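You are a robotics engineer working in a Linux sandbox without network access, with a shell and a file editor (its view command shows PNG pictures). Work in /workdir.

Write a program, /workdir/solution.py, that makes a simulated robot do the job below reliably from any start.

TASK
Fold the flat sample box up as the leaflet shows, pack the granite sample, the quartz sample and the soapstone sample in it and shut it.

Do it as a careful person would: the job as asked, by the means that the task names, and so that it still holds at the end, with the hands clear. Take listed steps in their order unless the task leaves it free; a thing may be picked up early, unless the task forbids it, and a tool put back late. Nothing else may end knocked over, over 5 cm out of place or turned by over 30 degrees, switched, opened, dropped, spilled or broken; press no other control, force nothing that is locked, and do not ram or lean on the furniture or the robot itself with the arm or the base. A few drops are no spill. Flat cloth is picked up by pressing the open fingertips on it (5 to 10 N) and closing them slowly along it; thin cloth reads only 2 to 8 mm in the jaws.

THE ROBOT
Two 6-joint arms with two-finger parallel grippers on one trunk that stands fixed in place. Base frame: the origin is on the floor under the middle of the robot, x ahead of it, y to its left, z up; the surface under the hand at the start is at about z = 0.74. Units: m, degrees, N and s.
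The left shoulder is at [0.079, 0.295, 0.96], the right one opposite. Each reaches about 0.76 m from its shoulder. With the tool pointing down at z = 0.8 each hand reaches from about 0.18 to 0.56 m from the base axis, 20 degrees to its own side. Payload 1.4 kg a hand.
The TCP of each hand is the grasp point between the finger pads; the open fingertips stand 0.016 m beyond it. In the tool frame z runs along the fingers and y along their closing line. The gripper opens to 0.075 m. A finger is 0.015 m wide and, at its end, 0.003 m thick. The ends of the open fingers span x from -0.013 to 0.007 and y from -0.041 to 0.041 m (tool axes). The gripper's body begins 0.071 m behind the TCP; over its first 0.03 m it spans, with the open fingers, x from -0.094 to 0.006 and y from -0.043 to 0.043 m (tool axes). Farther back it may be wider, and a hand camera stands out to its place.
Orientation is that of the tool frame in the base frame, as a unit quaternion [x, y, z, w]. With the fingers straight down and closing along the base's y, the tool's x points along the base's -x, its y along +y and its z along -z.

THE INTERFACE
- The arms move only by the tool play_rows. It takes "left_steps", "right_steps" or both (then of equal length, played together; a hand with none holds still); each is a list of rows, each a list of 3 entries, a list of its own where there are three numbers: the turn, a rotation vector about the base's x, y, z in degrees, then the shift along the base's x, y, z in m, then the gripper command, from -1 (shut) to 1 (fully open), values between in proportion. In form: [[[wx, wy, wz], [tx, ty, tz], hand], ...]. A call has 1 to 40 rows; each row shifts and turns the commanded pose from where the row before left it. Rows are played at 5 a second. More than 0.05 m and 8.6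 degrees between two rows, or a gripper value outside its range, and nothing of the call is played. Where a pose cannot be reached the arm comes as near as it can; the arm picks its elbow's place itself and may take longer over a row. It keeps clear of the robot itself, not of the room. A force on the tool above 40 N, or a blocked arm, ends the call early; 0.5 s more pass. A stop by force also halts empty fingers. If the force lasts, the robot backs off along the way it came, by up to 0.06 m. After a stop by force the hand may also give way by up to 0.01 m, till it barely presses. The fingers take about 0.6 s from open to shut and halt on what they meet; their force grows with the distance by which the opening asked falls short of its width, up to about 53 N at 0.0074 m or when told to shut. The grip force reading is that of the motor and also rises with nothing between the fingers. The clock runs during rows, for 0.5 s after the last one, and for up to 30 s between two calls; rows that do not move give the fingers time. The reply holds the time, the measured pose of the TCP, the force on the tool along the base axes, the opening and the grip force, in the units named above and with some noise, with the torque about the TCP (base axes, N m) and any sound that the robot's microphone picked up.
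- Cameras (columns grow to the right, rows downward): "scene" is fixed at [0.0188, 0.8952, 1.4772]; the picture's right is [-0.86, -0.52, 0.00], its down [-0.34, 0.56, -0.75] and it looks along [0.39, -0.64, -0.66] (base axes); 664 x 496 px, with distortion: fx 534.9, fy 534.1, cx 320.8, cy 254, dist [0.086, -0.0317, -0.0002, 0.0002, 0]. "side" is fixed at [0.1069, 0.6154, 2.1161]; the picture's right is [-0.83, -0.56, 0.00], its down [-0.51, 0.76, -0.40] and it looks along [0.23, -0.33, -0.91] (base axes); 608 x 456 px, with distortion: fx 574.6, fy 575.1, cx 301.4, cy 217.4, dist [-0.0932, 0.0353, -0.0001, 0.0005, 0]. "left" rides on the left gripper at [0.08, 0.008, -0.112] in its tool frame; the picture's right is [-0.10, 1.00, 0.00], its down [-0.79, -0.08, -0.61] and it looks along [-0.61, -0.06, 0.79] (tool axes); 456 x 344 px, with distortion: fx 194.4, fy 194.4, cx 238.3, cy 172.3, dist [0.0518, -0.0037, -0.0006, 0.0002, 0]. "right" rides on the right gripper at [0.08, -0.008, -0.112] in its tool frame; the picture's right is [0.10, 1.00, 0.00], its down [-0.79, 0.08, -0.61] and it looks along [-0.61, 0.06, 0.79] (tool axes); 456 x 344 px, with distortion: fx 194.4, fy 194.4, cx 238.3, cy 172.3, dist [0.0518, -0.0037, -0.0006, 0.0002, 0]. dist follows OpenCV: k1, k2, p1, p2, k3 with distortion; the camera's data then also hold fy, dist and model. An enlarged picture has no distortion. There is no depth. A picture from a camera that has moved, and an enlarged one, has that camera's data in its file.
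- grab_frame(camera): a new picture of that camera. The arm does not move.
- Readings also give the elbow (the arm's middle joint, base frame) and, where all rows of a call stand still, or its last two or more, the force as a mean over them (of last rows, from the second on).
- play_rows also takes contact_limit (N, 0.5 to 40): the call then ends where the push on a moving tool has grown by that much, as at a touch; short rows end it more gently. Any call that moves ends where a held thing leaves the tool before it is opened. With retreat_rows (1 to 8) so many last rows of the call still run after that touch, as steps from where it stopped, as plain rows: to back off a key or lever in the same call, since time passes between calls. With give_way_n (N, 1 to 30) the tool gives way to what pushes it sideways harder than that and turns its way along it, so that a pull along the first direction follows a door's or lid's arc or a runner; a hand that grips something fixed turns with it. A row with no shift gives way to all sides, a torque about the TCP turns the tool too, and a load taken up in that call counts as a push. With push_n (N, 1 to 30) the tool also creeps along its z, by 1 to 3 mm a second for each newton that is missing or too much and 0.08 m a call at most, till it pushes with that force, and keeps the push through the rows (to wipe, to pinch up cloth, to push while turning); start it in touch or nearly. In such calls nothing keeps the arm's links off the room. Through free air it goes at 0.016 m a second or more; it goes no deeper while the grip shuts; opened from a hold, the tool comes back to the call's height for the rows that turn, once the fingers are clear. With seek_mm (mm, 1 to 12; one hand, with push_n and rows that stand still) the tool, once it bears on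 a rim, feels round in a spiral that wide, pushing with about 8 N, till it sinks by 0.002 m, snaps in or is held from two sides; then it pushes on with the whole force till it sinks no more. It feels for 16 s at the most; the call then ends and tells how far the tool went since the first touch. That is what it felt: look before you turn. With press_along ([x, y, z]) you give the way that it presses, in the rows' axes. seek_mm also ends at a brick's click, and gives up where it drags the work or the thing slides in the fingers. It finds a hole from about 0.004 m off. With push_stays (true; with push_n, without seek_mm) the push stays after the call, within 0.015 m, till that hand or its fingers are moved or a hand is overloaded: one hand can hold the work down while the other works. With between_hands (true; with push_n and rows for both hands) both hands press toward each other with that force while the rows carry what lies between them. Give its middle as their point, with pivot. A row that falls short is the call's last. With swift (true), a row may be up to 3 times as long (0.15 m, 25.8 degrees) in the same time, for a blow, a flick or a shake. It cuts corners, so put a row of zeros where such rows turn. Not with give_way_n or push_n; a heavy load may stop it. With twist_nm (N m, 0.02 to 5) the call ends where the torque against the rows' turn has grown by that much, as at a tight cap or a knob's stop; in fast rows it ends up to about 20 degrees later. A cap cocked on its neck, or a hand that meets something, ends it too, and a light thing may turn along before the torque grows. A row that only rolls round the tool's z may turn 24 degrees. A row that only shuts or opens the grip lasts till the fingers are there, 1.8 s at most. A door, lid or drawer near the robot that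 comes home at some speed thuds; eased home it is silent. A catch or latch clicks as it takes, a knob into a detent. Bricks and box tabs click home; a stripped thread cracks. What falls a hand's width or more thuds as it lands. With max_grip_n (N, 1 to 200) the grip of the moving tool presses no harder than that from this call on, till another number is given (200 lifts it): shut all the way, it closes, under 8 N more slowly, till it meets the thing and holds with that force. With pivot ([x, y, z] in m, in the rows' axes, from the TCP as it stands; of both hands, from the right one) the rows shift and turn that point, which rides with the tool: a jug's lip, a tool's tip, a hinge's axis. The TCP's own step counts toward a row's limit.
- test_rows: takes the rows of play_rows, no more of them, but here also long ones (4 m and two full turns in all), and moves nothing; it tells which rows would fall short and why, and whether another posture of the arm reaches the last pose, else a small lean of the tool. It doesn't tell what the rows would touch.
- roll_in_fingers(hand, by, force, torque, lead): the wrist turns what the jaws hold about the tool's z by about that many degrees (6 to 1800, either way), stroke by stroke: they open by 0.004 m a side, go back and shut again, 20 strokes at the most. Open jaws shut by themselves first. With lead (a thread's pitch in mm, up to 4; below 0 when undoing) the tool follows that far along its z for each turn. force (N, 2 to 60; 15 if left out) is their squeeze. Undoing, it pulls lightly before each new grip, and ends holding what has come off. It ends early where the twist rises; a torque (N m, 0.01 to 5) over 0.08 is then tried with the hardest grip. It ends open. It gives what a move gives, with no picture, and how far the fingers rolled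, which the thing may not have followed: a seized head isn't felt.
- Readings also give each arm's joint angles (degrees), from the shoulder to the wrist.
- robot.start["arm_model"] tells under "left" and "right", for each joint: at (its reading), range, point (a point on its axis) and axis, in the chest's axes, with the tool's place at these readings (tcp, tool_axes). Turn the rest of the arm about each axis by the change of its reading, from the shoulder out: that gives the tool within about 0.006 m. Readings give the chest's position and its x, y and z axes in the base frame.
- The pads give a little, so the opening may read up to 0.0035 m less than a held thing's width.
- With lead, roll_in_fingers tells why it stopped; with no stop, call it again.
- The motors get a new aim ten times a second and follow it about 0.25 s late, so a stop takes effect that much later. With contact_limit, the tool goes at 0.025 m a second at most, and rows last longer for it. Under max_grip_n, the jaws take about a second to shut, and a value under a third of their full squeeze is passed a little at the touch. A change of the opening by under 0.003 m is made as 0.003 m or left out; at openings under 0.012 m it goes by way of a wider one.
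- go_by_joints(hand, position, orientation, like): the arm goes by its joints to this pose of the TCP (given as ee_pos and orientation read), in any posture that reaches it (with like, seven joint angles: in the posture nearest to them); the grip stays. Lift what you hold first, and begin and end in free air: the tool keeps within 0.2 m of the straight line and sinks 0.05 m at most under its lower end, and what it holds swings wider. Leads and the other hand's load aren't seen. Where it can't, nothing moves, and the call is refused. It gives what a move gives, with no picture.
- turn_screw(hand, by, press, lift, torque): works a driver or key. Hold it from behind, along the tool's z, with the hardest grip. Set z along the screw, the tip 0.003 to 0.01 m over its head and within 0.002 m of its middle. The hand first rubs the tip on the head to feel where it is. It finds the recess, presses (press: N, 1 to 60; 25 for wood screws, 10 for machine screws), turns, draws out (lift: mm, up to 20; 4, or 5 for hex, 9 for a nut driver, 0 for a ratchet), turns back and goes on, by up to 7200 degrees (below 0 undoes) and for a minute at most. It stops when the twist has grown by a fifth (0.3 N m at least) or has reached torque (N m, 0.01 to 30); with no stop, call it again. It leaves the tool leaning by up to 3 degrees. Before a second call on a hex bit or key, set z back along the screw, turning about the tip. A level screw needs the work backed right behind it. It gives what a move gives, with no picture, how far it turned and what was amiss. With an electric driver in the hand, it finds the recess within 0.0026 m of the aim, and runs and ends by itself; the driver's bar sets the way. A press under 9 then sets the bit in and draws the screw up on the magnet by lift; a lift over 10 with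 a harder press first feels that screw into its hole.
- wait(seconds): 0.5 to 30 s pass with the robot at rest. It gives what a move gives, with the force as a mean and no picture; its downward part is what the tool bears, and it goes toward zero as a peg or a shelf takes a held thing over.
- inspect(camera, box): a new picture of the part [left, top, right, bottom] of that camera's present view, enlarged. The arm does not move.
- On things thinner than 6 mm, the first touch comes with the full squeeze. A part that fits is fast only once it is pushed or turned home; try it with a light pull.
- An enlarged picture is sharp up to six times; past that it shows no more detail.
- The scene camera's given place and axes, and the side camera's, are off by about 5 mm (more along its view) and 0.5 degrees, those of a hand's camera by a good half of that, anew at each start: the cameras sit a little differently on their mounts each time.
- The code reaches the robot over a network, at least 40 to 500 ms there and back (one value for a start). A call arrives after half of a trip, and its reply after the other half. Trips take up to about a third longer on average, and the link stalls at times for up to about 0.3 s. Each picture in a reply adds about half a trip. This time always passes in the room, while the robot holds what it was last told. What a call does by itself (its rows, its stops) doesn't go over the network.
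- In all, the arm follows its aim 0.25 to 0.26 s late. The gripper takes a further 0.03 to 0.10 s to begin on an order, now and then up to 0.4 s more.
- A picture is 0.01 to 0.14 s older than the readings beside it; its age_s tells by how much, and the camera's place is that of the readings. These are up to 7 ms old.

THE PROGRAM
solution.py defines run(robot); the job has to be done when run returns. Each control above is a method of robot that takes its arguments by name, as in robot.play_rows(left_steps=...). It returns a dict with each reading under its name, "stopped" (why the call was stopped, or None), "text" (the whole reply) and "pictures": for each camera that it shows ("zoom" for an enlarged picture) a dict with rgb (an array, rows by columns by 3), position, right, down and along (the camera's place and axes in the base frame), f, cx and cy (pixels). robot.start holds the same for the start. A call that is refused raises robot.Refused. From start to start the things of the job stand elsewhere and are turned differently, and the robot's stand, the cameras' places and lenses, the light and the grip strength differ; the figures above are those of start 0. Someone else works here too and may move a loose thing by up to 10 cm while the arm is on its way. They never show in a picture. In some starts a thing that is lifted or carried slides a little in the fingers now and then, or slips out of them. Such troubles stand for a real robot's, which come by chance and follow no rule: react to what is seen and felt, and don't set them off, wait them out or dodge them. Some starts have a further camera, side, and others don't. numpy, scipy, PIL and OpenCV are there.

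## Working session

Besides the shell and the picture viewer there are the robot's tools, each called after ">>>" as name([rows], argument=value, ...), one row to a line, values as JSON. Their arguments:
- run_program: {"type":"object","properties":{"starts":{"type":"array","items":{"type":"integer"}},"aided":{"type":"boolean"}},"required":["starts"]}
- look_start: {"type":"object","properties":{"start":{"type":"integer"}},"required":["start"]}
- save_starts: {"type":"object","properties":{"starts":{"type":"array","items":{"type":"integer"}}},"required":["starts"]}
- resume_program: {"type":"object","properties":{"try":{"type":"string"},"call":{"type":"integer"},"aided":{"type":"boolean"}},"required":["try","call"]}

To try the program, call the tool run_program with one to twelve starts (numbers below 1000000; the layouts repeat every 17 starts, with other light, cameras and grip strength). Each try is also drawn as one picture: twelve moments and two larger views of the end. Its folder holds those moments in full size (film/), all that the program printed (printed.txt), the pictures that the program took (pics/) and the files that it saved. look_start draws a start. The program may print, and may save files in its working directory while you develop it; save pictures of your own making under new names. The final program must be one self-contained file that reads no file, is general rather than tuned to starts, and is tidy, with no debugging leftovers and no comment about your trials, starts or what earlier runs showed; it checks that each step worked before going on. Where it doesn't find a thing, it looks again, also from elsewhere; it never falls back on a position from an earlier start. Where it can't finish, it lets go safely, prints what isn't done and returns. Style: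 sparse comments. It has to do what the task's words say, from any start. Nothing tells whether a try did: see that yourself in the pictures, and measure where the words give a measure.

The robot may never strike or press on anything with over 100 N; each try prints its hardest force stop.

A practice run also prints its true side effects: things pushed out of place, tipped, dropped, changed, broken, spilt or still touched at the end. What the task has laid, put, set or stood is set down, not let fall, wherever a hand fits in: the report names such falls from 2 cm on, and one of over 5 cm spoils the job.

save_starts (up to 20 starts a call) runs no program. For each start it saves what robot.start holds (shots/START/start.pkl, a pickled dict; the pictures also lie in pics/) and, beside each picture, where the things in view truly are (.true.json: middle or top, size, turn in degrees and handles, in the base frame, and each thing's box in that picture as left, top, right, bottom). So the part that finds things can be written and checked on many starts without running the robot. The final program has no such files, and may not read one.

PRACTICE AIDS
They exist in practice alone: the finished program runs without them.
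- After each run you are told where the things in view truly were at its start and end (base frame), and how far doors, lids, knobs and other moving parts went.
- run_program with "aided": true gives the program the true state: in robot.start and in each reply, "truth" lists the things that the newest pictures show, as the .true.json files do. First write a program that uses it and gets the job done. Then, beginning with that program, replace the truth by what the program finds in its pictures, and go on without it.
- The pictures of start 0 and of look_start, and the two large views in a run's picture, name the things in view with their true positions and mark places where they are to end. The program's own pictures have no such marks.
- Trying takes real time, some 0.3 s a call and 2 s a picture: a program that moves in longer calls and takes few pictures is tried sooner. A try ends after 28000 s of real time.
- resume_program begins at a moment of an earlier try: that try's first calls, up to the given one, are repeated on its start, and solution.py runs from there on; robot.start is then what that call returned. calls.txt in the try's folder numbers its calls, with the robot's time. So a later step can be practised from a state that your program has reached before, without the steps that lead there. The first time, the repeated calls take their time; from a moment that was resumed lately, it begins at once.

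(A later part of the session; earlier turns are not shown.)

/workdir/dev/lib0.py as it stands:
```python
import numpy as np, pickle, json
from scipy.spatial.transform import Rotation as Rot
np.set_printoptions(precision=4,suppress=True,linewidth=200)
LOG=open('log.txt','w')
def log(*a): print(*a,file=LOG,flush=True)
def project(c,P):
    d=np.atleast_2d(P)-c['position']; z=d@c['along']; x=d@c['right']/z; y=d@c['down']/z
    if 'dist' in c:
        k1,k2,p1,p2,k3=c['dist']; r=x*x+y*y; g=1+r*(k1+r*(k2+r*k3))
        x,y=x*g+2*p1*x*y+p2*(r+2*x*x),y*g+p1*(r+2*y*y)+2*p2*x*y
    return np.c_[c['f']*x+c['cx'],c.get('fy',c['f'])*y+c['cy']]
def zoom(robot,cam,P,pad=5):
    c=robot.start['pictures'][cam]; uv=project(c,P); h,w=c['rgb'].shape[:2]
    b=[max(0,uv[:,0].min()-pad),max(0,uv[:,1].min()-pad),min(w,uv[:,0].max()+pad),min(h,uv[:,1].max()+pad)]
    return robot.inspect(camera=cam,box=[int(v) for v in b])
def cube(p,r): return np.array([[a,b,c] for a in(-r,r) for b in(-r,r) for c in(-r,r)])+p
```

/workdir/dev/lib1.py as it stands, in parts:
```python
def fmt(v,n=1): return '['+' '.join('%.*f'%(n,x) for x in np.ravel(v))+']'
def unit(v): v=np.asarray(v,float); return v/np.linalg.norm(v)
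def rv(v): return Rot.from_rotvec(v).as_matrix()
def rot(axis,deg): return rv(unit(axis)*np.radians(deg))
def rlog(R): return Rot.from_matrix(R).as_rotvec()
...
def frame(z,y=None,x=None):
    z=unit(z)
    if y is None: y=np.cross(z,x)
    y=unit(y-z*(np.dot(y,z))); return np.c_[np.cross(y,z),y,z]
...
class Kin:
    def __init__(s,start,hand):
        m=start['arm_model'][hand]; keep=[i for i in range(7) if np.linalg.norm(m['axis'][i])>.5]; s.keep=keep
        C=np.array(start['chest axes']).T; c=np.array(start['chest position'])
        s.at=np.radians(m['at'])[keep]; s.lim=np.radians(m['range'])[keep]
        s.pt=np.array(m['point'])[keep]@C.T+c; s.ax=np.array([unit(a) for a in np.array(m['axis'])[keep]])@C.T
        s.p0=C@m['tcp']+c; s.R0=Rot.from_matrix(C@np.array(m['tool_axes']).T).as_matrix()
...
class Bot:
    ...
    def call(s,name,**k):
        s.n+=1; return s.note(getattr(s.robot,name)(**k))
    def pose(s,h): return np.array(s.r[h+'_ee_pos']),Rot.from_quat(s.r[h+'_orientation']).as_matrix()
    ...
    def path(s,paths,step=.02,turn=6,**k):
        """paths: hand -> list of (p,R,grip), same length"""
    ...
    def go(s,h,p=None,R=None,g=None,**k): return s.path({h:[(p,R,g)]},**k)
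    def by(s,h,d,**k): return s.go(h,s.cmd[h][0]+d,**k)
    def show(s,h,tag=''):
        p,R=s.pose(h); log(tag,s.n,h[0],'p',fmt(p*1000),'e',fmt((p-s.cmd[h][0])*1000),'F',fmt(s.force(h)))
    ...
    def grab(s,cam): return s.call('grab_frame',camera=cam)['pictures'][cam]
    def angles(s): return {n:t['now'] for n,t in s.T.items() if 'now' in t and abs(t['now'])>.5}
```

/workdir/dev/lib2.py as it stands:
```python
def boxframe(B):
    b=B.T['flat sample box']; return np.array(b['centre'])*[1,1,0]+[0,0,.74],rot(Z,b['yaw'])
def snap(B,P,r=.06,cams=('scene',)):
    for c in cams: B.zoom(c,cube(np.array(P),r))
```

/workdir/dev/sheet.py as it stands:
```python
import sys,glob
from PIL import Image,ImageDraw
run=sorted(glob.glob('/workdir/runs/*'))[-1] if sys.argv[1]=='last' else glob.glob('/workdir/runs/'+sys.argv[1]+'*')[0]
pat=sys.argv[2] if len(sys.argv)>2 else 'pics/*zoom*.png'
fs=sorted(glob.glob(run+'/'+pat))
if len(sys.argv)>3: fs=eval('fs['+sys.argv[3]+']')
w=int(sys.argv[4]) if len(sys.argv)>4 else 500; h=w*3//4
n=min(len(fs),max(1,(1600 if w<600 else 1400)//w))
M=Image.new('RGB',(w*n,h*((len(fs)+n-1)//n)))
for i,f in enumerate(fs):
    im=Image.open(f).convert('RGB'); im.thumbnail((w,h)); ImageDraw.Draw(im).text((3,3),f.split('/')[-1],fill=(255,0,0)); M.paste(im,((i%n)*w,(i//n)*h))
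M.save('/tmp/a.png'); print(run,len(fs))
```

```bash
cd /workdir; python3 dev/sheet.py last; cat $(ls -d runs/* | tail -1)/log.txt
```

```text
/workdir/runs/006_start12 6
above 2 r p [360.5 108.2 781.8] e [3.8 -0.2 6.8] F [0.6 -0.2 2.1]
 7 r p [359.8 108.5 762.7] e [3.1 0.1 12.7] F [-0.9 -1.7 3.7]
 8 r p [359.7 108.6 762.1] e [3.0 0.2 17.1] F [-2.1 -4.9 4.8]
 9 r p [359.8 108.5 761.7] e [3.1 0.1 21.7] F [-1.6 -3.9 6.9]
 10 r p [360.0 108.9 761.3] e [3.3 0.5 26.3] F [-3.1 -4.4 8.4]
 11 r p [360.3 109.4 760.8] e [3.6 1.0 30.8] F [-3.4 -5.7 10.7]
 12 r p [360.5 110.5 760.6] e [3.8 2.1 35.6] F [-2.3 -5.8 10.7]
above 12 l p [327.9 303.5 778.2] e [1.7 2.5 3.2] F [0.2 0.6 1.6]
 17 l p [327.4 302.9 752.9] e [1.2 1.9 2.9] F [-0.6 0.0 2.7]
 18 l p [327.9 303.0 752.5] e [1.7 2.0 7.5] F [-1.6 0.3 6.5]
 19 l p [328.0 302.5 751.7] e [1.8 1.5 11.7] F [-3.5 1.6 10.3]
 20 l p [328.0 302.5 751.3] e [1.8 1.5 16.3] F [-2.8 2.8 13.0]
 21 l p [327.8 303.0 751.0] e [1.6 2.0 21.0] F [-4.0 4.6 15.7]
 22 l p [327.8 303.0 750.6] e [1.6 2.0 25.6] F [-4.0 6.1 19.4]
 24 l p [327.9 302.4 750.6] e [1.1 5.4 25.6] F [-3.6 9.6 18.4]
 25 l p [328.0 301.7 750.9] e [0.6 8.6 25.9] F [-3.6 12.9 20.0]
 26 l p [328.1 301.2 751.0] e [0.0 12.1 26.0] F [-3.2 15.4 20.9]
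 27 l p [328.3 300.7 751.3] e [-0.4 15.5 26.3] F [-3.7 16.8 22.5]
 28 l p [328.4 300.2 751.3] e [-0.9 19.0 26.3] F [-4.0 18.7 22.8]
 29 l p [328.7 299.3 751.6] e [-1.2 22.0 26.6] F [-4.0 18.7 24.5]
 30 l p [328.8 299.0 751.7] e [-1.8 25.7 26.7] F [-4.4 20.8 25.4]
 31 l p [328.9 298.5 751.7] e [-2.3 29.1 26.7] F [-5.1 21.6 27.9]
{} {'name': 'flat sample box', 'centre': [0.353, 0.141, 0.741], 'size': [0.193, 0.163, 0.003], 'yaw': -81.0, 'tilt': 0, 'foot_top_z': [0.74, 0.743]}
 33 l p [328.7 298.2 751.9] e [-2.7 29.8 22.9] F [-4.2 20.5 24.6]
 34 l p [328.8 298.0 752.2] e [-2.7 30.6 19.2] F [-4.9 21.2 24.1]
{}
 36 l p [328.9 297.9 752.4] e [-2.8 31.5 15.4] F [-3.0 19.3 21.0]
 37 l p [329.0 297.7 752.7] e [-2.8 32.3 11.7] F [-3.9 18.5 17.7]
{}
STOP stopped in row 1 (left hand): the force on the tool passed its limit at 40 N (the readings are from after the stop); the commanded pose is now the measured one []
 39 l p [331.5 291.7 755.1] e [0.0 0.0 0.0] F [-2.4 0.0 1.7]
 40 l p [331.5 291.7 755.6] e [-0.2 1.0 -3.5] F [1.8 0.7 -1.1]
{}
 42 l p [331.7 291.0 757.8] e [-0.1 1.3 -5.3] F [1.9 1.2 -2.9]
 43 l p [331.7 290.4 761.8] e [-0.3 1.7 -5.3] F [0.9 1.4 -1.3]
{}
```

View /tmp/a.png

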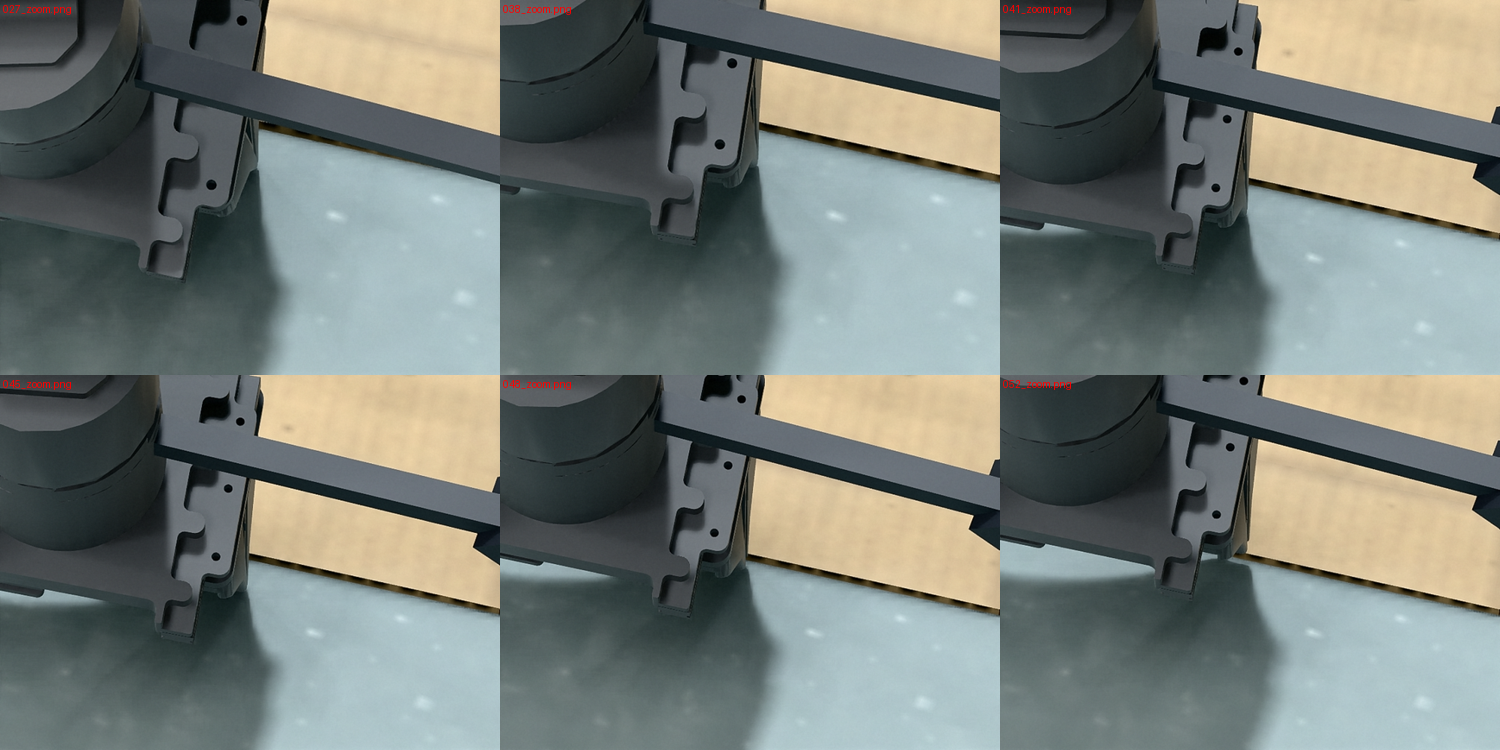

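```bash
cd /workdir; cat > /tmp/g.py <<'E'
import cv2,numpy as np
im=cv2.imread('/tmp/ortho.png').astype(float)
f=im[...,2]-im[...,0]
m=(cv2.GaussianBlur(f,(0,0),.7)>32).astype(np.uint8)
n,lab,st,_=cv2.connectedComponentsWithStats(m); m=(lab==1+np.argmax(st[1:,4])).astype(np.uint8)
cs,_=cv2.findContours(m,cv2.RETR_CCOMP,cv2.CHAIN_APPROX_NONE)
c0=np.array([490.5,390.5]); a=np.radians(-0.33); R=np.array([[np.cos(a),-np.sin(a)],[np.sin(a),np.cos(a)]])
for c in cs:
    if len(c)<100: continue
    p=cv2.approxPolyDP(c,1.5,True)[:,0]
    q=(p-c0)@R*0.3985
    print(' '.join('(%.1f,%.1f)'%(y,x) for x,y in q)); print()
E
python3 /tmp/g.py
```

```text
(-74.5,310.7) (-86.7,277.3) (-90.7,277.3) (-92.3,275.7) (-92.7,269.7) (-125.8,256.0) (-126.0,168.3) (-119.3,154.7) (-112.1,143.9) (-104.6,135.9) (-98.3,131.9) (-93.5,131.0) (-92.3,129.8) (-92.3,125.5) (-95.9,124.3) (-95.8,81.6) (-98.2,78.1) (-99.8,79.3) (-99.9,127.5) (-126.6,127.7) (-136.7,108.2) (-136.8,79.1) (-138.8,77.5) (-138.5,-79.1) (-136.6,-80.3) (-136.4,-115.4) (-134.0,-120.2) (-133.2,-120.6) (-132.8,-119.8) (-133.2,-113.8) (-130.3,-101.5) (-111.6,-104.8) (-110.4,-101.6) (-108.0,-99.6) (-100.0,-100.4) (-99.9,-80.5) (-99.1,-79.3) (-97.5,-79.3) (-95.9,-82.5) (-97.1,-86.9) (-97.2,-100.9) (-79.3,-104.5) (-78.5,-103.4) (-74.0,-86.2) (-72.8,-83.9) (-69.2,-80.7) (-61.6,-78.7) (-53.7,-78.8) (-40.5,-80.9) (-20.2,-87.4) (-1.2,-96.6) (11.9,-105.5) (18.7,-111.9) (21.8,-116.3) (23.8,-120.7) (23.8,-125.1) (16.9,-148.1) (16.9,-152.9) (12.4,-172.0) (12.8,-173.2) (35.5,-173.0) (38.6,-176.2) (68.1,-175.9) (71.3,-172.8) (90.1,-172.9) (93.0,-139.0) (93.1,-127.1) (94.3,-125.5) (97.5,-125.5) (97.7,-87.6) (96.2,-83.2) (97.0,-79.7) (98.6,-78.9) (100.2,-80.1) (100.2,-134.3) (126.9,-134.4) (137.0,-115.0) (137.2,-79.9) (138.8,-78.7) (138.9,77.5) (136.9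,79.5) (137.1,107.8) (126.9,127.4) (100.2,127.5) (99.5,78.9) (97.5,78.5) (95.9,81.7) (96.2,124.0) (92.2,126.0) (92.2,130.0) (93.0,130.8) (100.2,132.7) (105.0,135.9) (111.8,143.0) (119.4,154.5) (126.3,168.0) (126.4,255.7) (92.6,269.9) (92.2,275.8) (91.1,277.0) (87.5,277.1) (85.9,278.7) (74.9,310.6)

(34.4,-76.1) (35.6,-72.9) (71.1,-73.1) (71.9,-73.9) (71.9,-77.1) (70.7,-78.3) (35.6,-78.1)

(-71.6,-77.1) (-71.6,-74.3) (-70.4,-73.1) (-34.9,-73.3) (-34.1,-74.1) (-34.9,-78.1) (-70.8,-78.3)
```

```bash
cd /workdir; cat > dev/lib3.py <<'E'
import cv2
from scipy.ndimage import map_coordinates
TH=.003
def _mirror(p): return p+[(-u,v) for u,v in p[::-1]]
def _panels():
    P={'base':(None,None,None,_mirror([(96.2,-81.5),(96.2,81.5)])),
       'front wall':('base',(0,-81.5),(-1,0),_mirror([(97.7,-125.3),(97.7,-87),(96.2,-81.5)])),
       'wall top':('front wall',(0,-125.3),(-1,0),_mirror([(93.5,-131.3),(93.5,-125.3)])),
       'inner wall':('wall top',(0,-131.3),(-1,0),_mirror([(35.5,-173),(38.6,-176),(68.2,-176),(71.3,-173),(90.3,-173),(93.5,-131.3)])),
       'back wall':('base',(0,81.5),(1,0),_mirror([(96.2,81.5),(96.2,125)])),
       'lid':('back wall',(0,125),(1,0),_mirror([(92.4,125),(92.4,277)])),
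       'flap':('lid',(0,277),(1,0),_mirror([(87.3,277),(75,311)]))}
    for s,n in((1,'right'),(-1,'left')):
        f=lambda p:[(s*u,v) for u,v in p][::s]
        P[n+' side']=('base',(s*96.2,0),(0,-s),f([(96.2,-78.6),(139,-78.6),(139,78.6),(96.2,78.6)]))
        P[n+' front ear']=(n+' side',(0,-78.6),(-1,0),f([(100,-134.3),(127,-134.3),(137,-115),(137,-78.6),(100,-78.6)]))
        P[n+' back ear']=(n+' side',(0,78.6),(1,0),f([(99.8,78.6),(137,78.6),(137,108),(127,127.7),(99.8,127.7)]))
        P[n+' lid wing']=('lid',(s*92.4,0),(0,-s),f([(92.4,130.8),(99.5,132.3),(105,135.9),(112,143.3),(119.4,154.5),(126.4,168),(126.4,256),(92.4,270)]))
    return {n:(a,None if a is None else np.r_[np.array(b)/1000,0],None if a is None else np.r_[c,0.],np.array(d)/1000) for n,(a,b,c,d) in P.items()}
PANELS=_panels()
SLOTS=[np.array([(s*34.5,-78),(s*34.5,-73),(s*71.7,-73),(s*71.7,-78)][::s])/1000 for s in(1,-1)]
def inside(poly,P):
    a=poly; b=np.roll(poly,-1,0); x,y=P[:,:1],P[:,1:2]
    c=((a[:,1]>y)!=(b[:,1]>y))&(x<(b[:,0]-a[:,0])*(y-a[:,1])/(b[:,1]-a[:,1]+1e-12)+a[:,0])
    return c.sum(1)%2==1
def _rim():
    out={}
    for n,(par,_,_,poly) in PANELS.items():
        P=[];N=[]
        for pl in [poly]+(SLOTS if n=='base' else []):
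            for a,b in zip(pl,np.roll(pl,-1,0)):
                L=np.linalg.norm(b-a)
                if L<.007: continue
                k=int(L/.004); t=(b-a)/L
                for i in range(k): P.append(a+t*(.002+(L-.004)*(i+.5)/k)); N.append([t[1],-t[0]])
        P=np.array(P);N=np.array(N); mate=np.full(len(P),'',object)
        for m,(p2,_,_,pl) in PANELS.items():
            if m!=n and (p2==n or par==m): mate[inside(pl,P+N*.0005)]=m if p2==n else n
        out[n]=(np.c_[P,0*P[:,0]],np.c_[N,0*P[:,0]],mate)
    return out
RIM=_rim()
def panel_poses(ang):
    T={'base':(np.eye(3),np.array([0,0,TH/2]))}
    for n,(par,p,ax,_) in PANELS.items():
        if par:
            R,t=T[par]; Q=rot(ax,ang.get(n,0)); T[n]=(R@Q,t+R@(p-Q@p))
    return T
def axes(c): return np.c_[c['right'],c['down'],c['along']]
def placed(c,p,R): return dict(c,position=p,right=R[:,0],down=R[:,1],along=R[:,2])
def draw(c,o,Rb,ang,scale=2,col=(255,0,0),im=None):
    if im is None: im=cv2.resize(c['rgb'],None,fx=scale,fy=scale,interpolation=cv2.INTER_CUBIC)
    for n,(R,t) in panel_poses(ang).items():
        P=(RIM[n][0]@R.T+t)@Rb.T+o; nz=Rb@R[:,2]; P=P+nz*TH/2*np.sign((c['position']-P[0])@nz)
        ok=(P-c['position'])@c['along']>.35*np.linalg.norm(P-c['position'],axis=1)
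        for u,v in (project(c,P[ok])+.5)*scale-.5:
            if abs(u)<5000 and abs(v)<5000: cv2.circle(im,(int(u*16),int(v*16)),14,col,-1,cv2.LINE_AA,4)
    return im
def hand_hulls(opening):
    H=[]
    for s in(1,-1):
        g=opening/2
        H.append([(x,s*(g+y),z) for x,z,t in((.007,.016,.003),(-.005,.016,.003),(.007,-.012,.007),(-.034,-.012,.007)) for y in(0,t)])
        H.append([(x,s*(g+y),z) for x,z,t in((.007,-.012,.007),(-.034,-.012,.007),(.007,-.063,.024),(-.085,-.063,.024)) for y in(0,t)])
        H.append([(x,s*(g+y),z) for x in(.007,-.097) for y in(-.042,.024) for z in(-.058,-.073)])
    H.append([(x,y,z) for x in(.007,-.094) for y in(-.048,.048) for z in(-.071,-.09)])
    H.append([(x,y,z) for x in(-.014,-.074) for y in(-.03,.03) for z in(-.09,-.15)])
    return [np.array(h) for h in H]
def own_mask(c,p,R,opening,pad=7):
    m=np.zeros(c['rgb'].shape[:2],np.uint8); flat={k:v for k,v in c.items() if k!='dist'}
    for h in hand_hulls(opening):
        cv2.fillConvexPoly(m,cv2.convexHull(project(flat,h@R.T+p).astype(np.int32)),1)
    return cv2.dilate(m,np.ones((2*pad+1,2*pad+1),np.uint8))
def warmth(c):
    im=c['rgb'].astype(np.float32); return cv2.GaussianBlur((im[...,0]-im[...,2])/(im.sum(2)+120),(0,0),.6)
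def fit_flat(c,o,Rb,mask=None,reach=(30,20,12,6,3,3),prior=(.02,.15)):
    """camera pose from the flat blank"""
    P=np.vstack([p[m==''] for p,n,m in RIM.values()]); N=np.vstack([n[m==''] for p,n,m in RIM.values()])
    P=(P+[0,0,TH])@Rb.T+o; N=N@Rb.T; F=warmth(c); h,w=F.shape; p0,R0=c['position'],axes(c); x=np.zeros(6)
    cam=lambda x: placed(c,p0+x[:3],rv(x[3:])@R0)
    for r in reach:
        k=cam(x); uv=project(k,P); d=P-k['position']
        ok=(d@k['along']>.45*np.linalg.norm(d,axis=1))&(uv>3).all(1)&(uv<[w-4,h-4]).all(1)
        Q=P[ok]; uv=uv[ok]; t=project(k,Q+np.cross(Z,N[ok])*.001)-uv; n=np.c_[t[:,1],-t[:,0]]; n/=np.linalg.norm(n,axis=1)[:,None]
        n*=np.sign(((project(k,Q+N[ok]*.001)-uv)*n).sum(1))[:,None]
        s=np.arange(-r-2,r+2.01,.5); S=uv[:,None]+s[None,:,None]*n[:,None]
        f=map_coordinates(F,[S[...,1],S[...,0]],order=1,mode='nearest'); g=f[:,:-4]-f[:,4:]
        if mask is not None: g=g*(map_coordinates(mask,[S[...,1],S[...,0]],order=0,mode='nearest')[:,2:-2]==0)
        g2=g[:,1:-1]*np.exp(-.5*(s[3:-3]/r)**2); j=g2.argmax(1)+1; i=np.arange(len(j)); a,b,e=g[i,j-1],g[i,j],g[i,j+1]
        off=s[2:-2][j]+.25*np.clip((a-e)/np.minimum(a-2*b+e,-1e-6),-1,1); good=b>.03
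        Q,n,tgt=Q[good],n[good],(uv+off[:,None]*n)[good]
        res=lambda x:((project(cam(x),Q)-tgt)*n).sum(1)
        for it in range(6):
            e=res(x); J=np.array([(res(x+d*1e-5)-e)/1e-5 for d in np.eye(6)]).T
            wt=1/(1+(e/max(.5,r/(3+it)))**2)**2; L=np.diag(np.repeat(1/np.array(prior)**2,3))*3
            x=x-np.linalg.solve(J.T@(J*wt[:,None])+L,J.T@(wt*e)+L@x)
    e=res(x); C=np.linalg.inv(J.T@(J*wt[:,None])+L)
    return cam(x),(abs(e)<1).sum(),ok.sum(),np.sqrt(np.diag(C))
E
cat > /tmp/g.py <<'E'
import os; os.chdir('/tmp')
for i in (0,1,3): exec(open(f'/workdir/dev/lib{i}.py').read())
ims=[]
for st in range(17):
    d=pickle.load(open(f'/workdir/shots/{st}/start.pkl','rb'))
    b=[t for t in json.load(open(f'/workdir/shots/{st}/pics/000_scene.true.json'))['things'] if t['name']=='flat sample box'][0]
    o=np.array(b['centre'])*[1,1,0]+[0,0,.74]; Rb=rot(Z,b['yaw'])
    c=d['pictures']['left']; p=np.array(d['left_ee_pos']); R=Rot.from_quat(d['left_orientation']).as_matrix()
    m=own_mask(c,p,R,d['left_opening'])
    k,n,N,sd=fit_flat(c,o,Rb,m)
    dR=axes(k)@axes(c).T; pt=k['position']+dR@(p-c['position'])
    print(st,n,N,'tcp err',fmt((pt-p)*1000),'rot',fmt(np.degrees(rlog(dR))),'sd',fmt(sd[:3]*1000))
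    im=draw(c,o,Rb,{},1,(0,0,255)); im=draw(k,o,Rb,{},1,im=im); im[m>0]//=2; ims.append(im)
cv2.imwrite('/tmp/a.png',np.vstack([np.hstack(ims[i:i+3]) for i in (0,3)])[...,::-1])
E
python3 /tmp/g.py
```

```text
0 200 365 tcp err [-1.7 6.2 -0.1] rot [0.8 3.1 -1.7] sd [1.1 2.9 0.8]
1 253 480 tcp err [-0.0 -0.8 -3.1] rot [0.1 -2.5 0.1] sd [2.0 2.9 1.7]
2 247 376 tcp err [1.9 -0.0 0.7] rot [-1.7 -1.9 2.8] sd [0.7 2.3 0.9]
3 274 480 tcp err [0.8 9.1 -2.1] rot [0.5 1.6 0.2] sd [2.1 2.6 1.4]
4 258 408 tcp err [4.0 -4.3 -3.9] rot [-3.4 -7.5 3.8] sd [0.9 1.5 1.0]
5 249 480 tcp err [-1.3 -1.4 -0.6] rot [-1.3 -0.1 2.7] sd [1.7 3.3 1.2]
6 264 480 tcp err [3.1 -0.1 -3.8] rot [1.3 -0.3 -1.2] sd [1.3 1.6 1.1]
7 184 399 tcp err [2.9 4.2 -4.7] rot [2.4 1.3 -1.6] sd [1.5 3.0 0.8]
8 164 428 tcp err [3.3 5.3 -3.5] rot [2.3 3.4 0.6] sd [1.8 3.3 1.0]
9 286 418 tcp err [-2.0 8.1 6.2] rot [0.7 0.9 -2.6] sd [1.5 1.5 1.3]
10 209 480 tcp err [1.5 9.8 2.4] rot [0.6 3.2 -0.1] sd [1.6 2.7 1.1]
11 214 341 tcp err [-0.8 2.0 5.2] rot [0.3 1.0 2.2] sd [1.5 1.2 0.9]
12 278 403 tcp err [6.7 4.1 -0.9] rot [0.5 0.5 -1.4] sd [0.9 2.8 0.6]
13 222 426 tcp err [6.4 -0.3 -3.6] rot [0.9 -2.1 0.3] sd [1.2 2.1 1.0]
14 172 276 tcp err [4.7 2.3 -3.2] rot [0.6 -0.5 -1.5] sd [2.4 3.7 2.0]
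15 210 480 tcp err [0.2 2.9 -0.6] rot [1.5 1.0 -0.7] sd [1.6 3.1 1.0]
16 208 474 tcp err [5.2 9.0 2.5] rot [1.3 2.5 2.6] sd [1.8 3.0 1.7]
```

View /tmp/a.png

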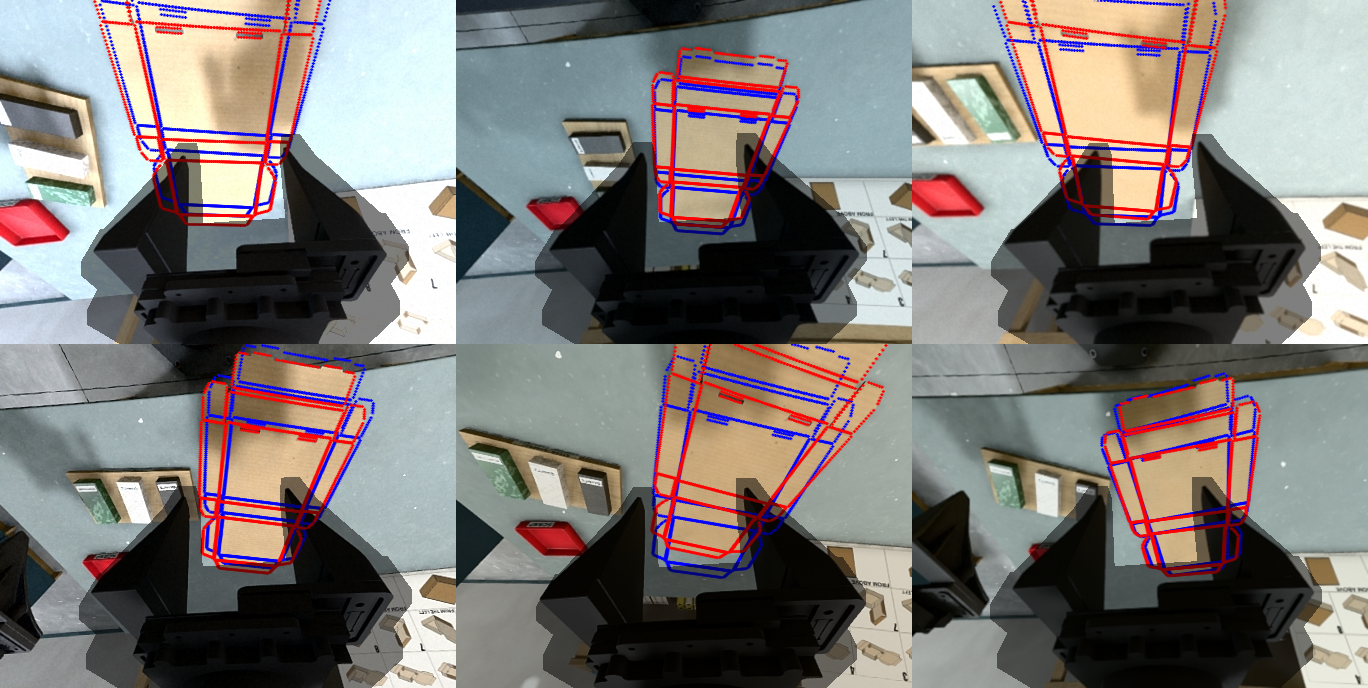

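```bash
cd /workdir; cat >> dev/lib2.py <<'E'
def touch(B,h,d=-Z,step=.003,n=20,lag=.004):
    """step along d until the tool stops following"""
    d=unit(d); last=None; stuck=0
    for i in range(n):
        p=B.pose(h)[0]; B.by(h,d*step); m=(B.pose(h)[0]-p)@d
        stuck=stuck+step-m if m<.45*step else 0
        if stuck>lag and i>1: break
    B.show(h,'touch'); return B.pose(h)[0]
def true_pose(B,h):
    o,Rb=boxframe(B); c=B.grab(h); p,R=B.pose(h); o,Rb=boxframe(B)
    k,n,N,sd=fit_flat(c,o,Rb,own_mask(c,p,R,B.r[h+'_opening']))
    dR=axes(k)@axes(c).T; pt=k['position']+dR@(p-c['position'])
    log('true',h,n,N,'tcp err',fmt((pt-p)*1000),'rot',fmt(np.degrees(rlog(dR))),'sd',fmt(sd[:3]*1000),'tip',fmt(((pt+dR@R@[0,0,.016])-o)@Rb*1000))
    return pt,dR@R
E
cat > mk.sh <<'E'
#!/bin/bash
cd /workdir; cat dev/lib0.py dev/lib1.py dev/lib3.py dev/lib2.py - > solution.py
E
chmod +x mk.sh; ./mk.sh <<'E'
def run(robot):
    B=Bot(robot); K=Kin(robot.start,'left')
    o,Rb=boxframe(B); W=lambda u,v,z: o+Rb@[u,v,z]; U,V,_=Rb.T
    RL=frame(-Z*np.cos(.5)+U*np.sin(.5),-U); RR=frame(-Z*np.cos(.3)-U*np.sin(.3),-U)
    B.path({'left':[(W(-.165,0,.12),RL,-1)],'right':[(W(0.03,0,.12),RR,-1)]})
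    B.path({'left':[(W(-.158,0,.028),RL,-1)],'right':[(W(0.03,0,.028),RR,-1)]})
    for h in('right','left'):
        true_pose(B,h); touch(B,h); true_pose(B,h)
    B.by('right',-Z*.025); B.show('right')
    B.by('left',Z*.003)
    for i in range(7):
        B.by('left',U*.003); B.show('left')
    true_pose(B,'left')
    def look():
        B.call('inspect',camera='left',box=[170,90,310,195]); B.grab('side'); log(B.angles(),B.T['flat sample box']['centre'])
    look()
    for i in range(10):
        B.by('left',U*.001+Z*.004); B.show('left')
        if i%2: look()
E
```

```text
(no output)
```

>>> run_program(starts=[12], aided=true)

```text
start 12: the program ran to its end; ended at 46 s after 52 calls; force stops 0; side effects: sample box is still touched; picture: runs/007_start12/film.png
truly, at the start (base frame, m): flat sample box middle [0.352, 0.138, 0.741], turned -81.0 degrees; granite sample middle [0.375, -0.08, 0.764], turned -4.0 degrees; flat sample box inside top [0.354, 0.138, 0.743], turned -81.0 degrees; quartz sample middle [0.453, -0.089, 0.764], turned -9.0 degrees; soapstone sample middle [0.53, -0.097, 0.764], turned -5.0 degrees; stone sample board middle [0.453, -0.089, 0.747], turned -6.0 degrees; flat sample box right front ear middle [0.268, 0.004, 0.741], turned to 0.0 degrees (shut 90.0, open 0.0); flat sample box right side middle [0.371, 0.021, 0.741], turned to 0.0 degrees (shut 90.0, open 0.0); flat sample box front wall middle [0.25, 0.121, 0.741], turned to -0.0 degrees (shut 90.0, open 0.0); flat sample box wall top middle [0.226, 0.117, 0.741], turned to -0.0 degrees (shut 90.0, open 0.0); flat sample box inner wall middle [0.202, 0.113, 0.741], turned to -0.0 degrees (shut 90.0, open 0.0); flat sample box left side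 middle [0.333, 0.254, 0.741], turned to 0.0 degrees (shut 90.0, open 0.0); flat sample box right back ear middle [0.473, 0.038, 0.741], turned to 0.0 degrees (shut 90.0, open 0.0); flat sample box left front ear middle [0.229, 0.237, 0.741], turned to 0.0 degrees (shut 90.0, open 0.0); flat sample box back wall middle [0.454, 0.154, 0.741], turned to -0.0 degrees (shut 90.0, open 0.0); flat sample box left back ear middle [0.435, 0.27, 0.741], turned to 0.0 degrees (shut 90.0, open 0.0)
truly, at the end (base frame, m): flat sample box middle [0.352, 0.138, 0.741], turned -81.0 degrees; granite sample middle [0.375, -0.08, 0.764], turned -4.0 degrees; flat sample box inside top [0.354, 0.138, 0.743], turned -81.0 degrees; quartz sample middle [0.453, -0.089, 0.764], turned -9.0 degrees; soapstone sample middle [0.53, -0.097, 0.764], turned -5.0 degrees; flat sample box left side middle [0.333, 0.255, 0.742], turned to 0.0 degrees (shut 90.0, open 0.0); flat sample box right side middle [0.372, 0.022, 0.742], turned to 0.0 degrees (shut 90.0, open 0.0); flat sample box back wall middle [0.454, 0.155, 0.741], turned to 0.0 degrees (shut 90.0, open 0.0); flat sample box left back ear middle [0.435, 0.271, 0.742], turned to 0.0 degrees (shut 90.0, open 0.0); flat sample box left front ear middle [0.229, 0.237, 0.742], turned to 0.0 degrees (shut 90.0, open 0.0); flat sample box front wall middle [0.251, 0.121, 0.742], turned to 0.0 degrees (shut 90.0, open 0.0); flat sample box right back ear middle [0.473, 0.038, 0.742], turned to 0.0 degrees (shut 90.0, open 0.0); flat sample box right front ear middle [0.268, 0.005, 0.742], turned to 0.0 degrees (shut 90.0, open 0.0); flat sample box wall top middle [0.226, 0.117, 0.742], turned to -0.0 degrees (shut 90.0, open 0.0); flat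 sample box inner wall middle [0.202, 0.113, 0.742], turned to -0.0 degrees (shut 90.0, open 0.0); flat sample box lid middle [0.551, 0.171, 0.741], turned to -0.0 degrees (shut 90.0, open 0.0)
truly, parts that move: flat sample box right front ear turns from 90 (shut) to 0 (open) degrees: 0 at the start, 0 to 0 on the way, 0 at the end; flat sample box right side turns from 90 (shut) to 0 (open) degrees: 0 at the start, 0 to 0 on the way, 0 at the end; flat sample box front wall turns from 90 (shut) to 0 (open) degrees: -0 at the start, -0 to -0 on the way, 0 at the end; flat sample box wall top turns from 90 (shut) to 0 (open) degrees: -0 at the start, -0 to -0 on the way, -0 at the end; flat sample box inner wall turns from 90 (shut) to 0 (open) degrees: -0 at the start, -0 to -0 on the way, -0 at the end; flat sample box left side turns from 90 (shut) to 0 (open) degrees: 0 at the start, 0 to 0 on the way, 0 at the end; flat sample box right back ear turns from 90 (shut) to 0 (open) degrees: 0 at the start, 0 to 0 on the way, 0 at the end; flat sample box left front ear turns from 90 (shut) to 0 (open) degrees: 0 at the start, 0 to 0 on the way, 0 at the end
```

```bash
cd /workdir; python3 dev/sheet.py last; cat $(ls -d runs/* | tail -1)/log.txt
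```

```text
/workdir/runs/007_start12 6
true right 73 330 tcp err [-0.3 -15.4 -17.2] rot [0.4 2.7 -2.4] sd [0.8 2.9 2.2] tip [40.8 0.5 2.7]
touch 9 r p [359.3 108.0 762.3] e [2.6 -0.4 12.3] F [-2.5 -4.9 4.3]
true right 70 322 tcp err [-0.4 -14.1 -14.8] rot [-0.2 2.7 -2.3] sd [0.7 2.0 1.6] tip [39.9 -0.4 -7.8]
true left 131 348 tcp err [7.6 3.1 5.2] rot [0.2 -0.1 -0.9] sd [0.8 1.0 3.4] tip [-155.7 9.5 22.0]
touch 19 l p [329.1 296.9 753.1] e [1.8 2.8 9.1] F [-0.8 1.5 8.0]
true left 118 332 tcp err [7.2 2.7 4.9] rot [0.1 -0.1 -0.9] sd [0.7 1.3 3.0] tip [-154.5 9.8 3.9]
 21 r p [359.4 108.0 760.3] e [2.7 -0.4 35.3] F [-2.5 -4.3 10.3]
 23 l p [329.2 296.5 753.3] e [1.4 5.4 6.3] F [-0.5 3.9 5.6]
 24 l p [329.1 296.4 753.3] e [0.9 8.3 6.3] F [-1.6 6.0 6.8]
 25 l p [329.2 296.1 753.3] e [0.5 10.9 6.3] F [-1.6 7.3 8.2]
 26 l p [329.4 295.4 753.3] e [0.2 13.2 6.3] F [-1.1 9.0 8.8]
 27 l p [329.5 294.9 753.3] e [-0.1 15.7 6.3] F [-1.5 10.4 10.4]
 28 l p [329.5 294.7 753.6] e [-0.6 18.4 6.6] F [-0.8 11.2 11.1]
 29 l p [329.6 294.3 753.8] e [-1.0 21.0 6.8] F [-0.7 10.9 10.9]
true left 114 322 tcp err [6.8 4.3 4.7] rot [0.2 0.0 -0.8] sd [0.7 1.1 3.2] tip [-154.2 9.7 4.0]
{} [0.352, 0.138, 0.741]
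 33 l p [332.3 283.9 754.1] e [1.6 11.6 3.1] F [1.0 4.8 5.0]
 34 l p [332.2 283.9 754.4] e [1.3 12.6 -0.6] F [0.1 6.1 3.3]
{} [0.352, 0.138, 0.741]
 37 l p [332.0 283.9 754.5] e [1.0 13.5 -4.5] F [2.3 6.1 0.3]
 38 l p [331.4 283.3 755.5] e [0.2 13.9 -7.5] F [2.9 5.7 -3.1]
{} [0.352, 0.138, 0.741]
 41 l p [330.5 272.3 762.4] e [-0.9 3.9 -4.6] F [1.2 1.4 -1.8]
 42 l p [330.8 269.9 766.2] e [-0.7 2.5 -4.8] F [0.3 1.7 -1.7]
{} [0.352, 0.138, 0.741]
 45 l p [330.3 269.2 770.0] e [-1.4 2.8 -5.0] F [1.2 1.0 -1.2]
 46 l p [330.2 267.9 774.2] e [-1.6 2.5 -4.8] F [1.1 1.5 -1.9]
{} [0.352, 0.138, 0.741]
 49 l p [329.8 266.7 777.8] e [-2.2 2.3 -5.2] F [-0.7 1.0 -2.1]
 50 l p [329.0 265.8 781.8] e [-3.1 2.4 -5.2] F [-0.6 1.3 -2.6]
{} [0.352, 0.138, 0.741]
```

View /tmp/a.png

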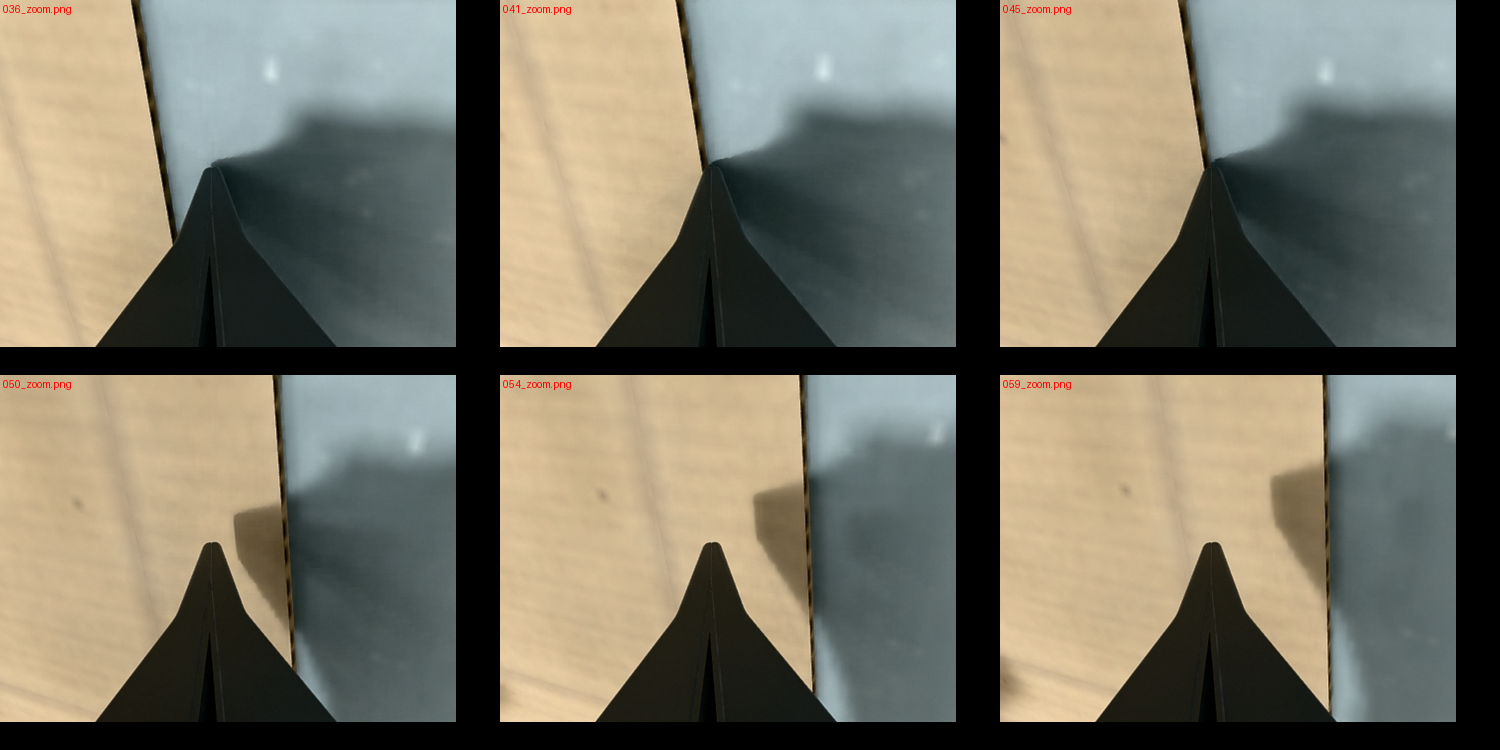

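```bash
cd /workdir; ./mk.sh <<'E'
def run(robot):
    B=Bot(robot); K=Kin(robot.start,'left')
    o,Rb=boxframe(B); W=lambda u,v,z: o+Rb@[u,v,z]; U,V,_=Rb.T
    a=.17; RL=frame(-Z*np.cos(a)+U*np.sin(a),-U); RR=frame(-Z*np.cos(.45)-U*np.sin(.45),-U)
    tip=RL@[0,.0375,.016]
    B.path({'left':[(W(-.15,0,.1)-tip,RL,1)],'right':[(W(0.07,0,.12),RR,-1)]})
    B.path({'left':[(W(-.143,0,.012)-tip,RL,1)],'right':[(W(0.07,0,.028),RR,-1)]})
    for h in('right','left'): touch(B,h)
    B.by('right',-Z*.025); B.show('right')
    p=B.cmd['left'][0].copy(); p[2]=B.pose('left')[0][2]-.001; B.go('left',p)
    def look():
        B.call('inspect',camera='left',box=[200,70,380,205]); B.grab('side'); log(B.angles(),B.T['flat sample box']['centre'])
    for i in range(10):
        B.by('left',U*.003); B.show('left')
        if (B.cmd['left'][0]-B.pose('left')[0])@U>.012: break
    look(); p0=B.cmd['left'][0].copy()
    for th in (5,10,15,20,30,45,60,75,90):
        t=np.radians(th); B.go('left',p0+.043*(U*(1-np.cos(t))+Z*np.sin(t))-(U*.006 if th>40 else 0)); B.show('left',th)
        if th in(10,20,30,60,90): look()
    B.by('left',-U*.03); look(); B.by('left',Z*.05); look()
E
```

```text
(no output)
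```

>>> run_program(starts=[12], aided=true)

```text
start 12: the program ran to its end; ended at 45 s after 50 calls; force stops 1, the hardest at 40 N; side effects: none; picture: runs/008_start12/film.png
truly, at the start (base frame, m): flat sample box middle [0.352, 0.138, 0.741], turned -81.0 degrees; granite sample middle [0.375, -0.08, 0.764], turned -4.0 degrees; flat sample box inside top [0.354, 0.138, 0.743], turned -81.0 degrees; quartz sample middle [0.453, -0.089, 0.764], turned -9.0 degrees; soapstone sample middle [0.53, -0.097, 0.764], turned -5.0 degrees; stone sample board middle [0.453, -0.089, 0.747], turned -6.0 degrees; flat sample box right front ear middle [0.268, 0.004, 0.741], turned to 0.0 degrees (shut 90.0, open 0.0); flat sample box right side middle [0.371, 0.021, 0.741], turned to 0.0 degrees (shut 90.0, open 0.0); flat sample box front wall middle [0.25, 0.121, 0.741], turned to -0.0 degrees (shut 90.0, open 0.0); flat sample box wall top middle [0.226, 0.117, 0.741], turned to -0.0 degrees (shut 90.0, open 0.0); flat sample box inner wall middle [0.202, 0.113, 0.741], turned to -0.0 degrees (shut 90.0, open 0.0); flat sample box left side middle [0.333, 0.254, 0.741], turned to 0.0 degrees (shut 90.0, open 0.0); flat sample box right back ear middle [0.473, 0.038, 0.741], turned to 0.0 degrees (shut 90.0, open 0.0); flat sample box left front ear middle [0.229, 0.237, 0.741], turned to 0.0 degrees (shut 90.0, open 0.0); flat sample box back wall middle [0.454, 0.154, 0.741], turned to -0.0 degrees (shut 90.0, open 0.0); flat sample box left back ear middle [0.435, 0.27, 0.741], turned to 0.0 degrees (shut 90.0, open 0.0)
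truly, at the end (base frame, m): flat sample box middle [0.354, 0.141, 0.742], turned -80.0 degrees; granite sample middle [0.375, -0.08, 0.764], turned -4.0 degrees; flat sample box inside top [0.355, 0.142, 0.743], turned -80.0 degrees; quartz sample middle [0.453, -0.089, 0.764], turned -9.0 degrees; soapstone sample middle [0.53, -0.097, 0.764], turned -5.0 degrees; flat sample box right side middle [0.374, 0.025, 0.742], turned to 0.5 degrees (shut 90.0, open 0.0); flat sample box right back ear middle [0.475, 0.042, 0.742], turned to 0.1 degrees (shut 90.0, open 0.0); flat sample box left side middle [0.334, 0.258, 0.742], turned to 0.0 degrees (shut 90.0, open 0.0); flat sample box right front ear middle [0.27, 0.007, 0.742], turned to 0.0 degrees (shut 90.0, open 0.0); flat sample box back wall middle [0.456, 0.159, 0.742], turned to 0.0 degrees (shut 90.0, open 0.0); flat sample box front wall middle [0.252, 0.124, 0.742], turned to 0.5 degrees (shut 90.0, open 0.0); flat sample box left front ear middle [0.23, 0.24, 0.742], turned to 1.0 degrees (shut 90.0, open 0.0); flat sample box left back ear middle [0.435, 0.275, 0.742], turned to 0.0 degrees (shut 90.0, open 0.0); flat sample box wall top middle [0.227, 0.12, 0.742], turned to -0.0 degrees (shut 90.0, open 0.0); stone sample board middle [0.453, -0.089, 0.747], turned -6.0 degrees; flat sample box inner wall middle [0.203, 0.116, 0.742], turned to -0.0 degrees (shut 90.0, open 0.0)
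truly, parts that move: flat sample box right front ear turns from 90 (shut) to 0 (open) degrees: 0 at the start, 0 to 0 on the way, 0 at the end; flat sample box right side turns from 90 (shut) to 0 (open) degrees: 0 at the start, 0 to 7.6 on the way, 0.5 at the end; flat sample box front wall turns from 90 (shut) to 0 (open) degrees: -0 at the start, -0 to 1.1 on the way, 0.5 at the end; flat sample box wall top turns from 90 (shut) to 0 (open) degrees: -0 at the start, -0 to -0 on the way, -0 at the end; flat sample box inner wall turns from 90 (shut) to 0 (open) degrees: -0 at the start, -0 to -0 on the way, -0 at the end; flat sample box left side turns from 90 (shut) to 0 (open) degrees: 0 at the start, 0 to 9.2 on the way, 0 at the end; flat sample box right back ear turns from 90 (shut) to 0 (open) degrees: 0 at the start, 0 to 0.1 on the way, 0.1 at the end; flat sample box left front ear turns from 90 (shut) to 0 (open) degrees: 0 at the start, 0 to 1 on the way, 1 at the end
```

```bash
cd /workdir; python3 dev/sheet.py last 'pics/*zoom*.png' : 400; cat $(ls -d runs/* | tail -1)/log.txt
```

```text
/workdir/runs/008_start12 8
touch 8 r p [365.7 68.6 761.5] e [2.7 -0.3 11.5] F [-2.2 -2.5 5.0]
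touch 15 l p [338.0 247.3 761.7] e [3.0 1.9 8.6] F [0.5 -0.3 6.6]
 16 r p [366.5 71.5 759.1] e [3.5 2.6 34.1] F [-4.0 -5.6 13.8]
 18 l p [338.0 247.0 762.1] e [2.5 4.6 1.6] F [0.5 2.8 1.2]
 19 l p [337.4 243.5 761.6] e [1.5 4.0 1.1] F [-3.7 1.6 1.7]
 20 l p [337.4 243.1 761.5] e [1.0 6.6 1.0] F [-1.9 2.2 1.4]
 21 l p [337.4 242.6 761.0] e [0.5 9.0 0.5] F [-2.9 2.5 0.2]
 22 l p [337.3 242.1 761.0] e [-0.0 11.5 0.5] F [-2.2 3.5 0.8]
 23 l p [337.3 241.6 760.5] e [-0.5 14.0 0.0] F [-2.5 4.4 0.7]
{} [0.353, 0.142, 0.741]
5 26 l p [337.1 241.7 761.2] e [-0.7 14.2 -3.0] F [-3.3 3.3 -0.6]
10 27 l p [337.0 241.7 761.9] e [-0.9 14.7 -6.1] F [-0.1 3.5 -1.8]
{'left side': 1.7} [0.353, 0.142, 0.742]
15 30 l p [336.8 241.6 762.9] e [-1.2 15.4 -8.7] F [0.3 4.1 -2.9]
20 31 l p [336.6 241.5 766.0] e [-1.6 16.4 -9.2] F [0.8 4.7 -4.1]
{'right side': 0.7, 'left side': 3.6} [0.353, 0.142, 0.743]
30 34 l p [336.5 240.6 772.6] e [-2.2 18.7 -9.4] F [0.4 5.1 -4.1]
{'right side': 2.2, 'left side': 4.5, 'back wall': 0.7} [0.353, 0.142, 0.745]
45 37 l p [336.3 240.2 781.6] e [-2.5 19.1 -9.3] F [-0.7 5.4 -3.3]
60 38 l p [337.0 237.9 787.7] e [-3.2 25.6 -10.0] F [1.3 7.1 -3.4]
{'right side': 5.8, 'front wall': 0.8, 'left side': 6.5, 'back wall': 1.8} [0.353, 0.141, 0.751]
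75 41 l p [337.5 235.9 791.5] e [-4.4 33.8 -10.5] F [2.1 9.6 -2.8]
90 42 l p [337.8 233.5 794.1] e [-5.8 42.4 -9.4] F [1.7 11.7 -2.7]
{'right side': 7.6, 'front wall': 1.1, 'left side': 9.2, 'back wall': 2.3} [0.353, 0.141, 0.754]
STOP stopped in row 2 (right hand): the force on the tool passed its limit at 40 N (the readings are from after the stop); the commanded pose is now the measured one []
{'left front ear': 1.0} [0.354, 0.141, 0.742]
{'left front ear': 1.0} [0.354, 0.141, 0.742]
```

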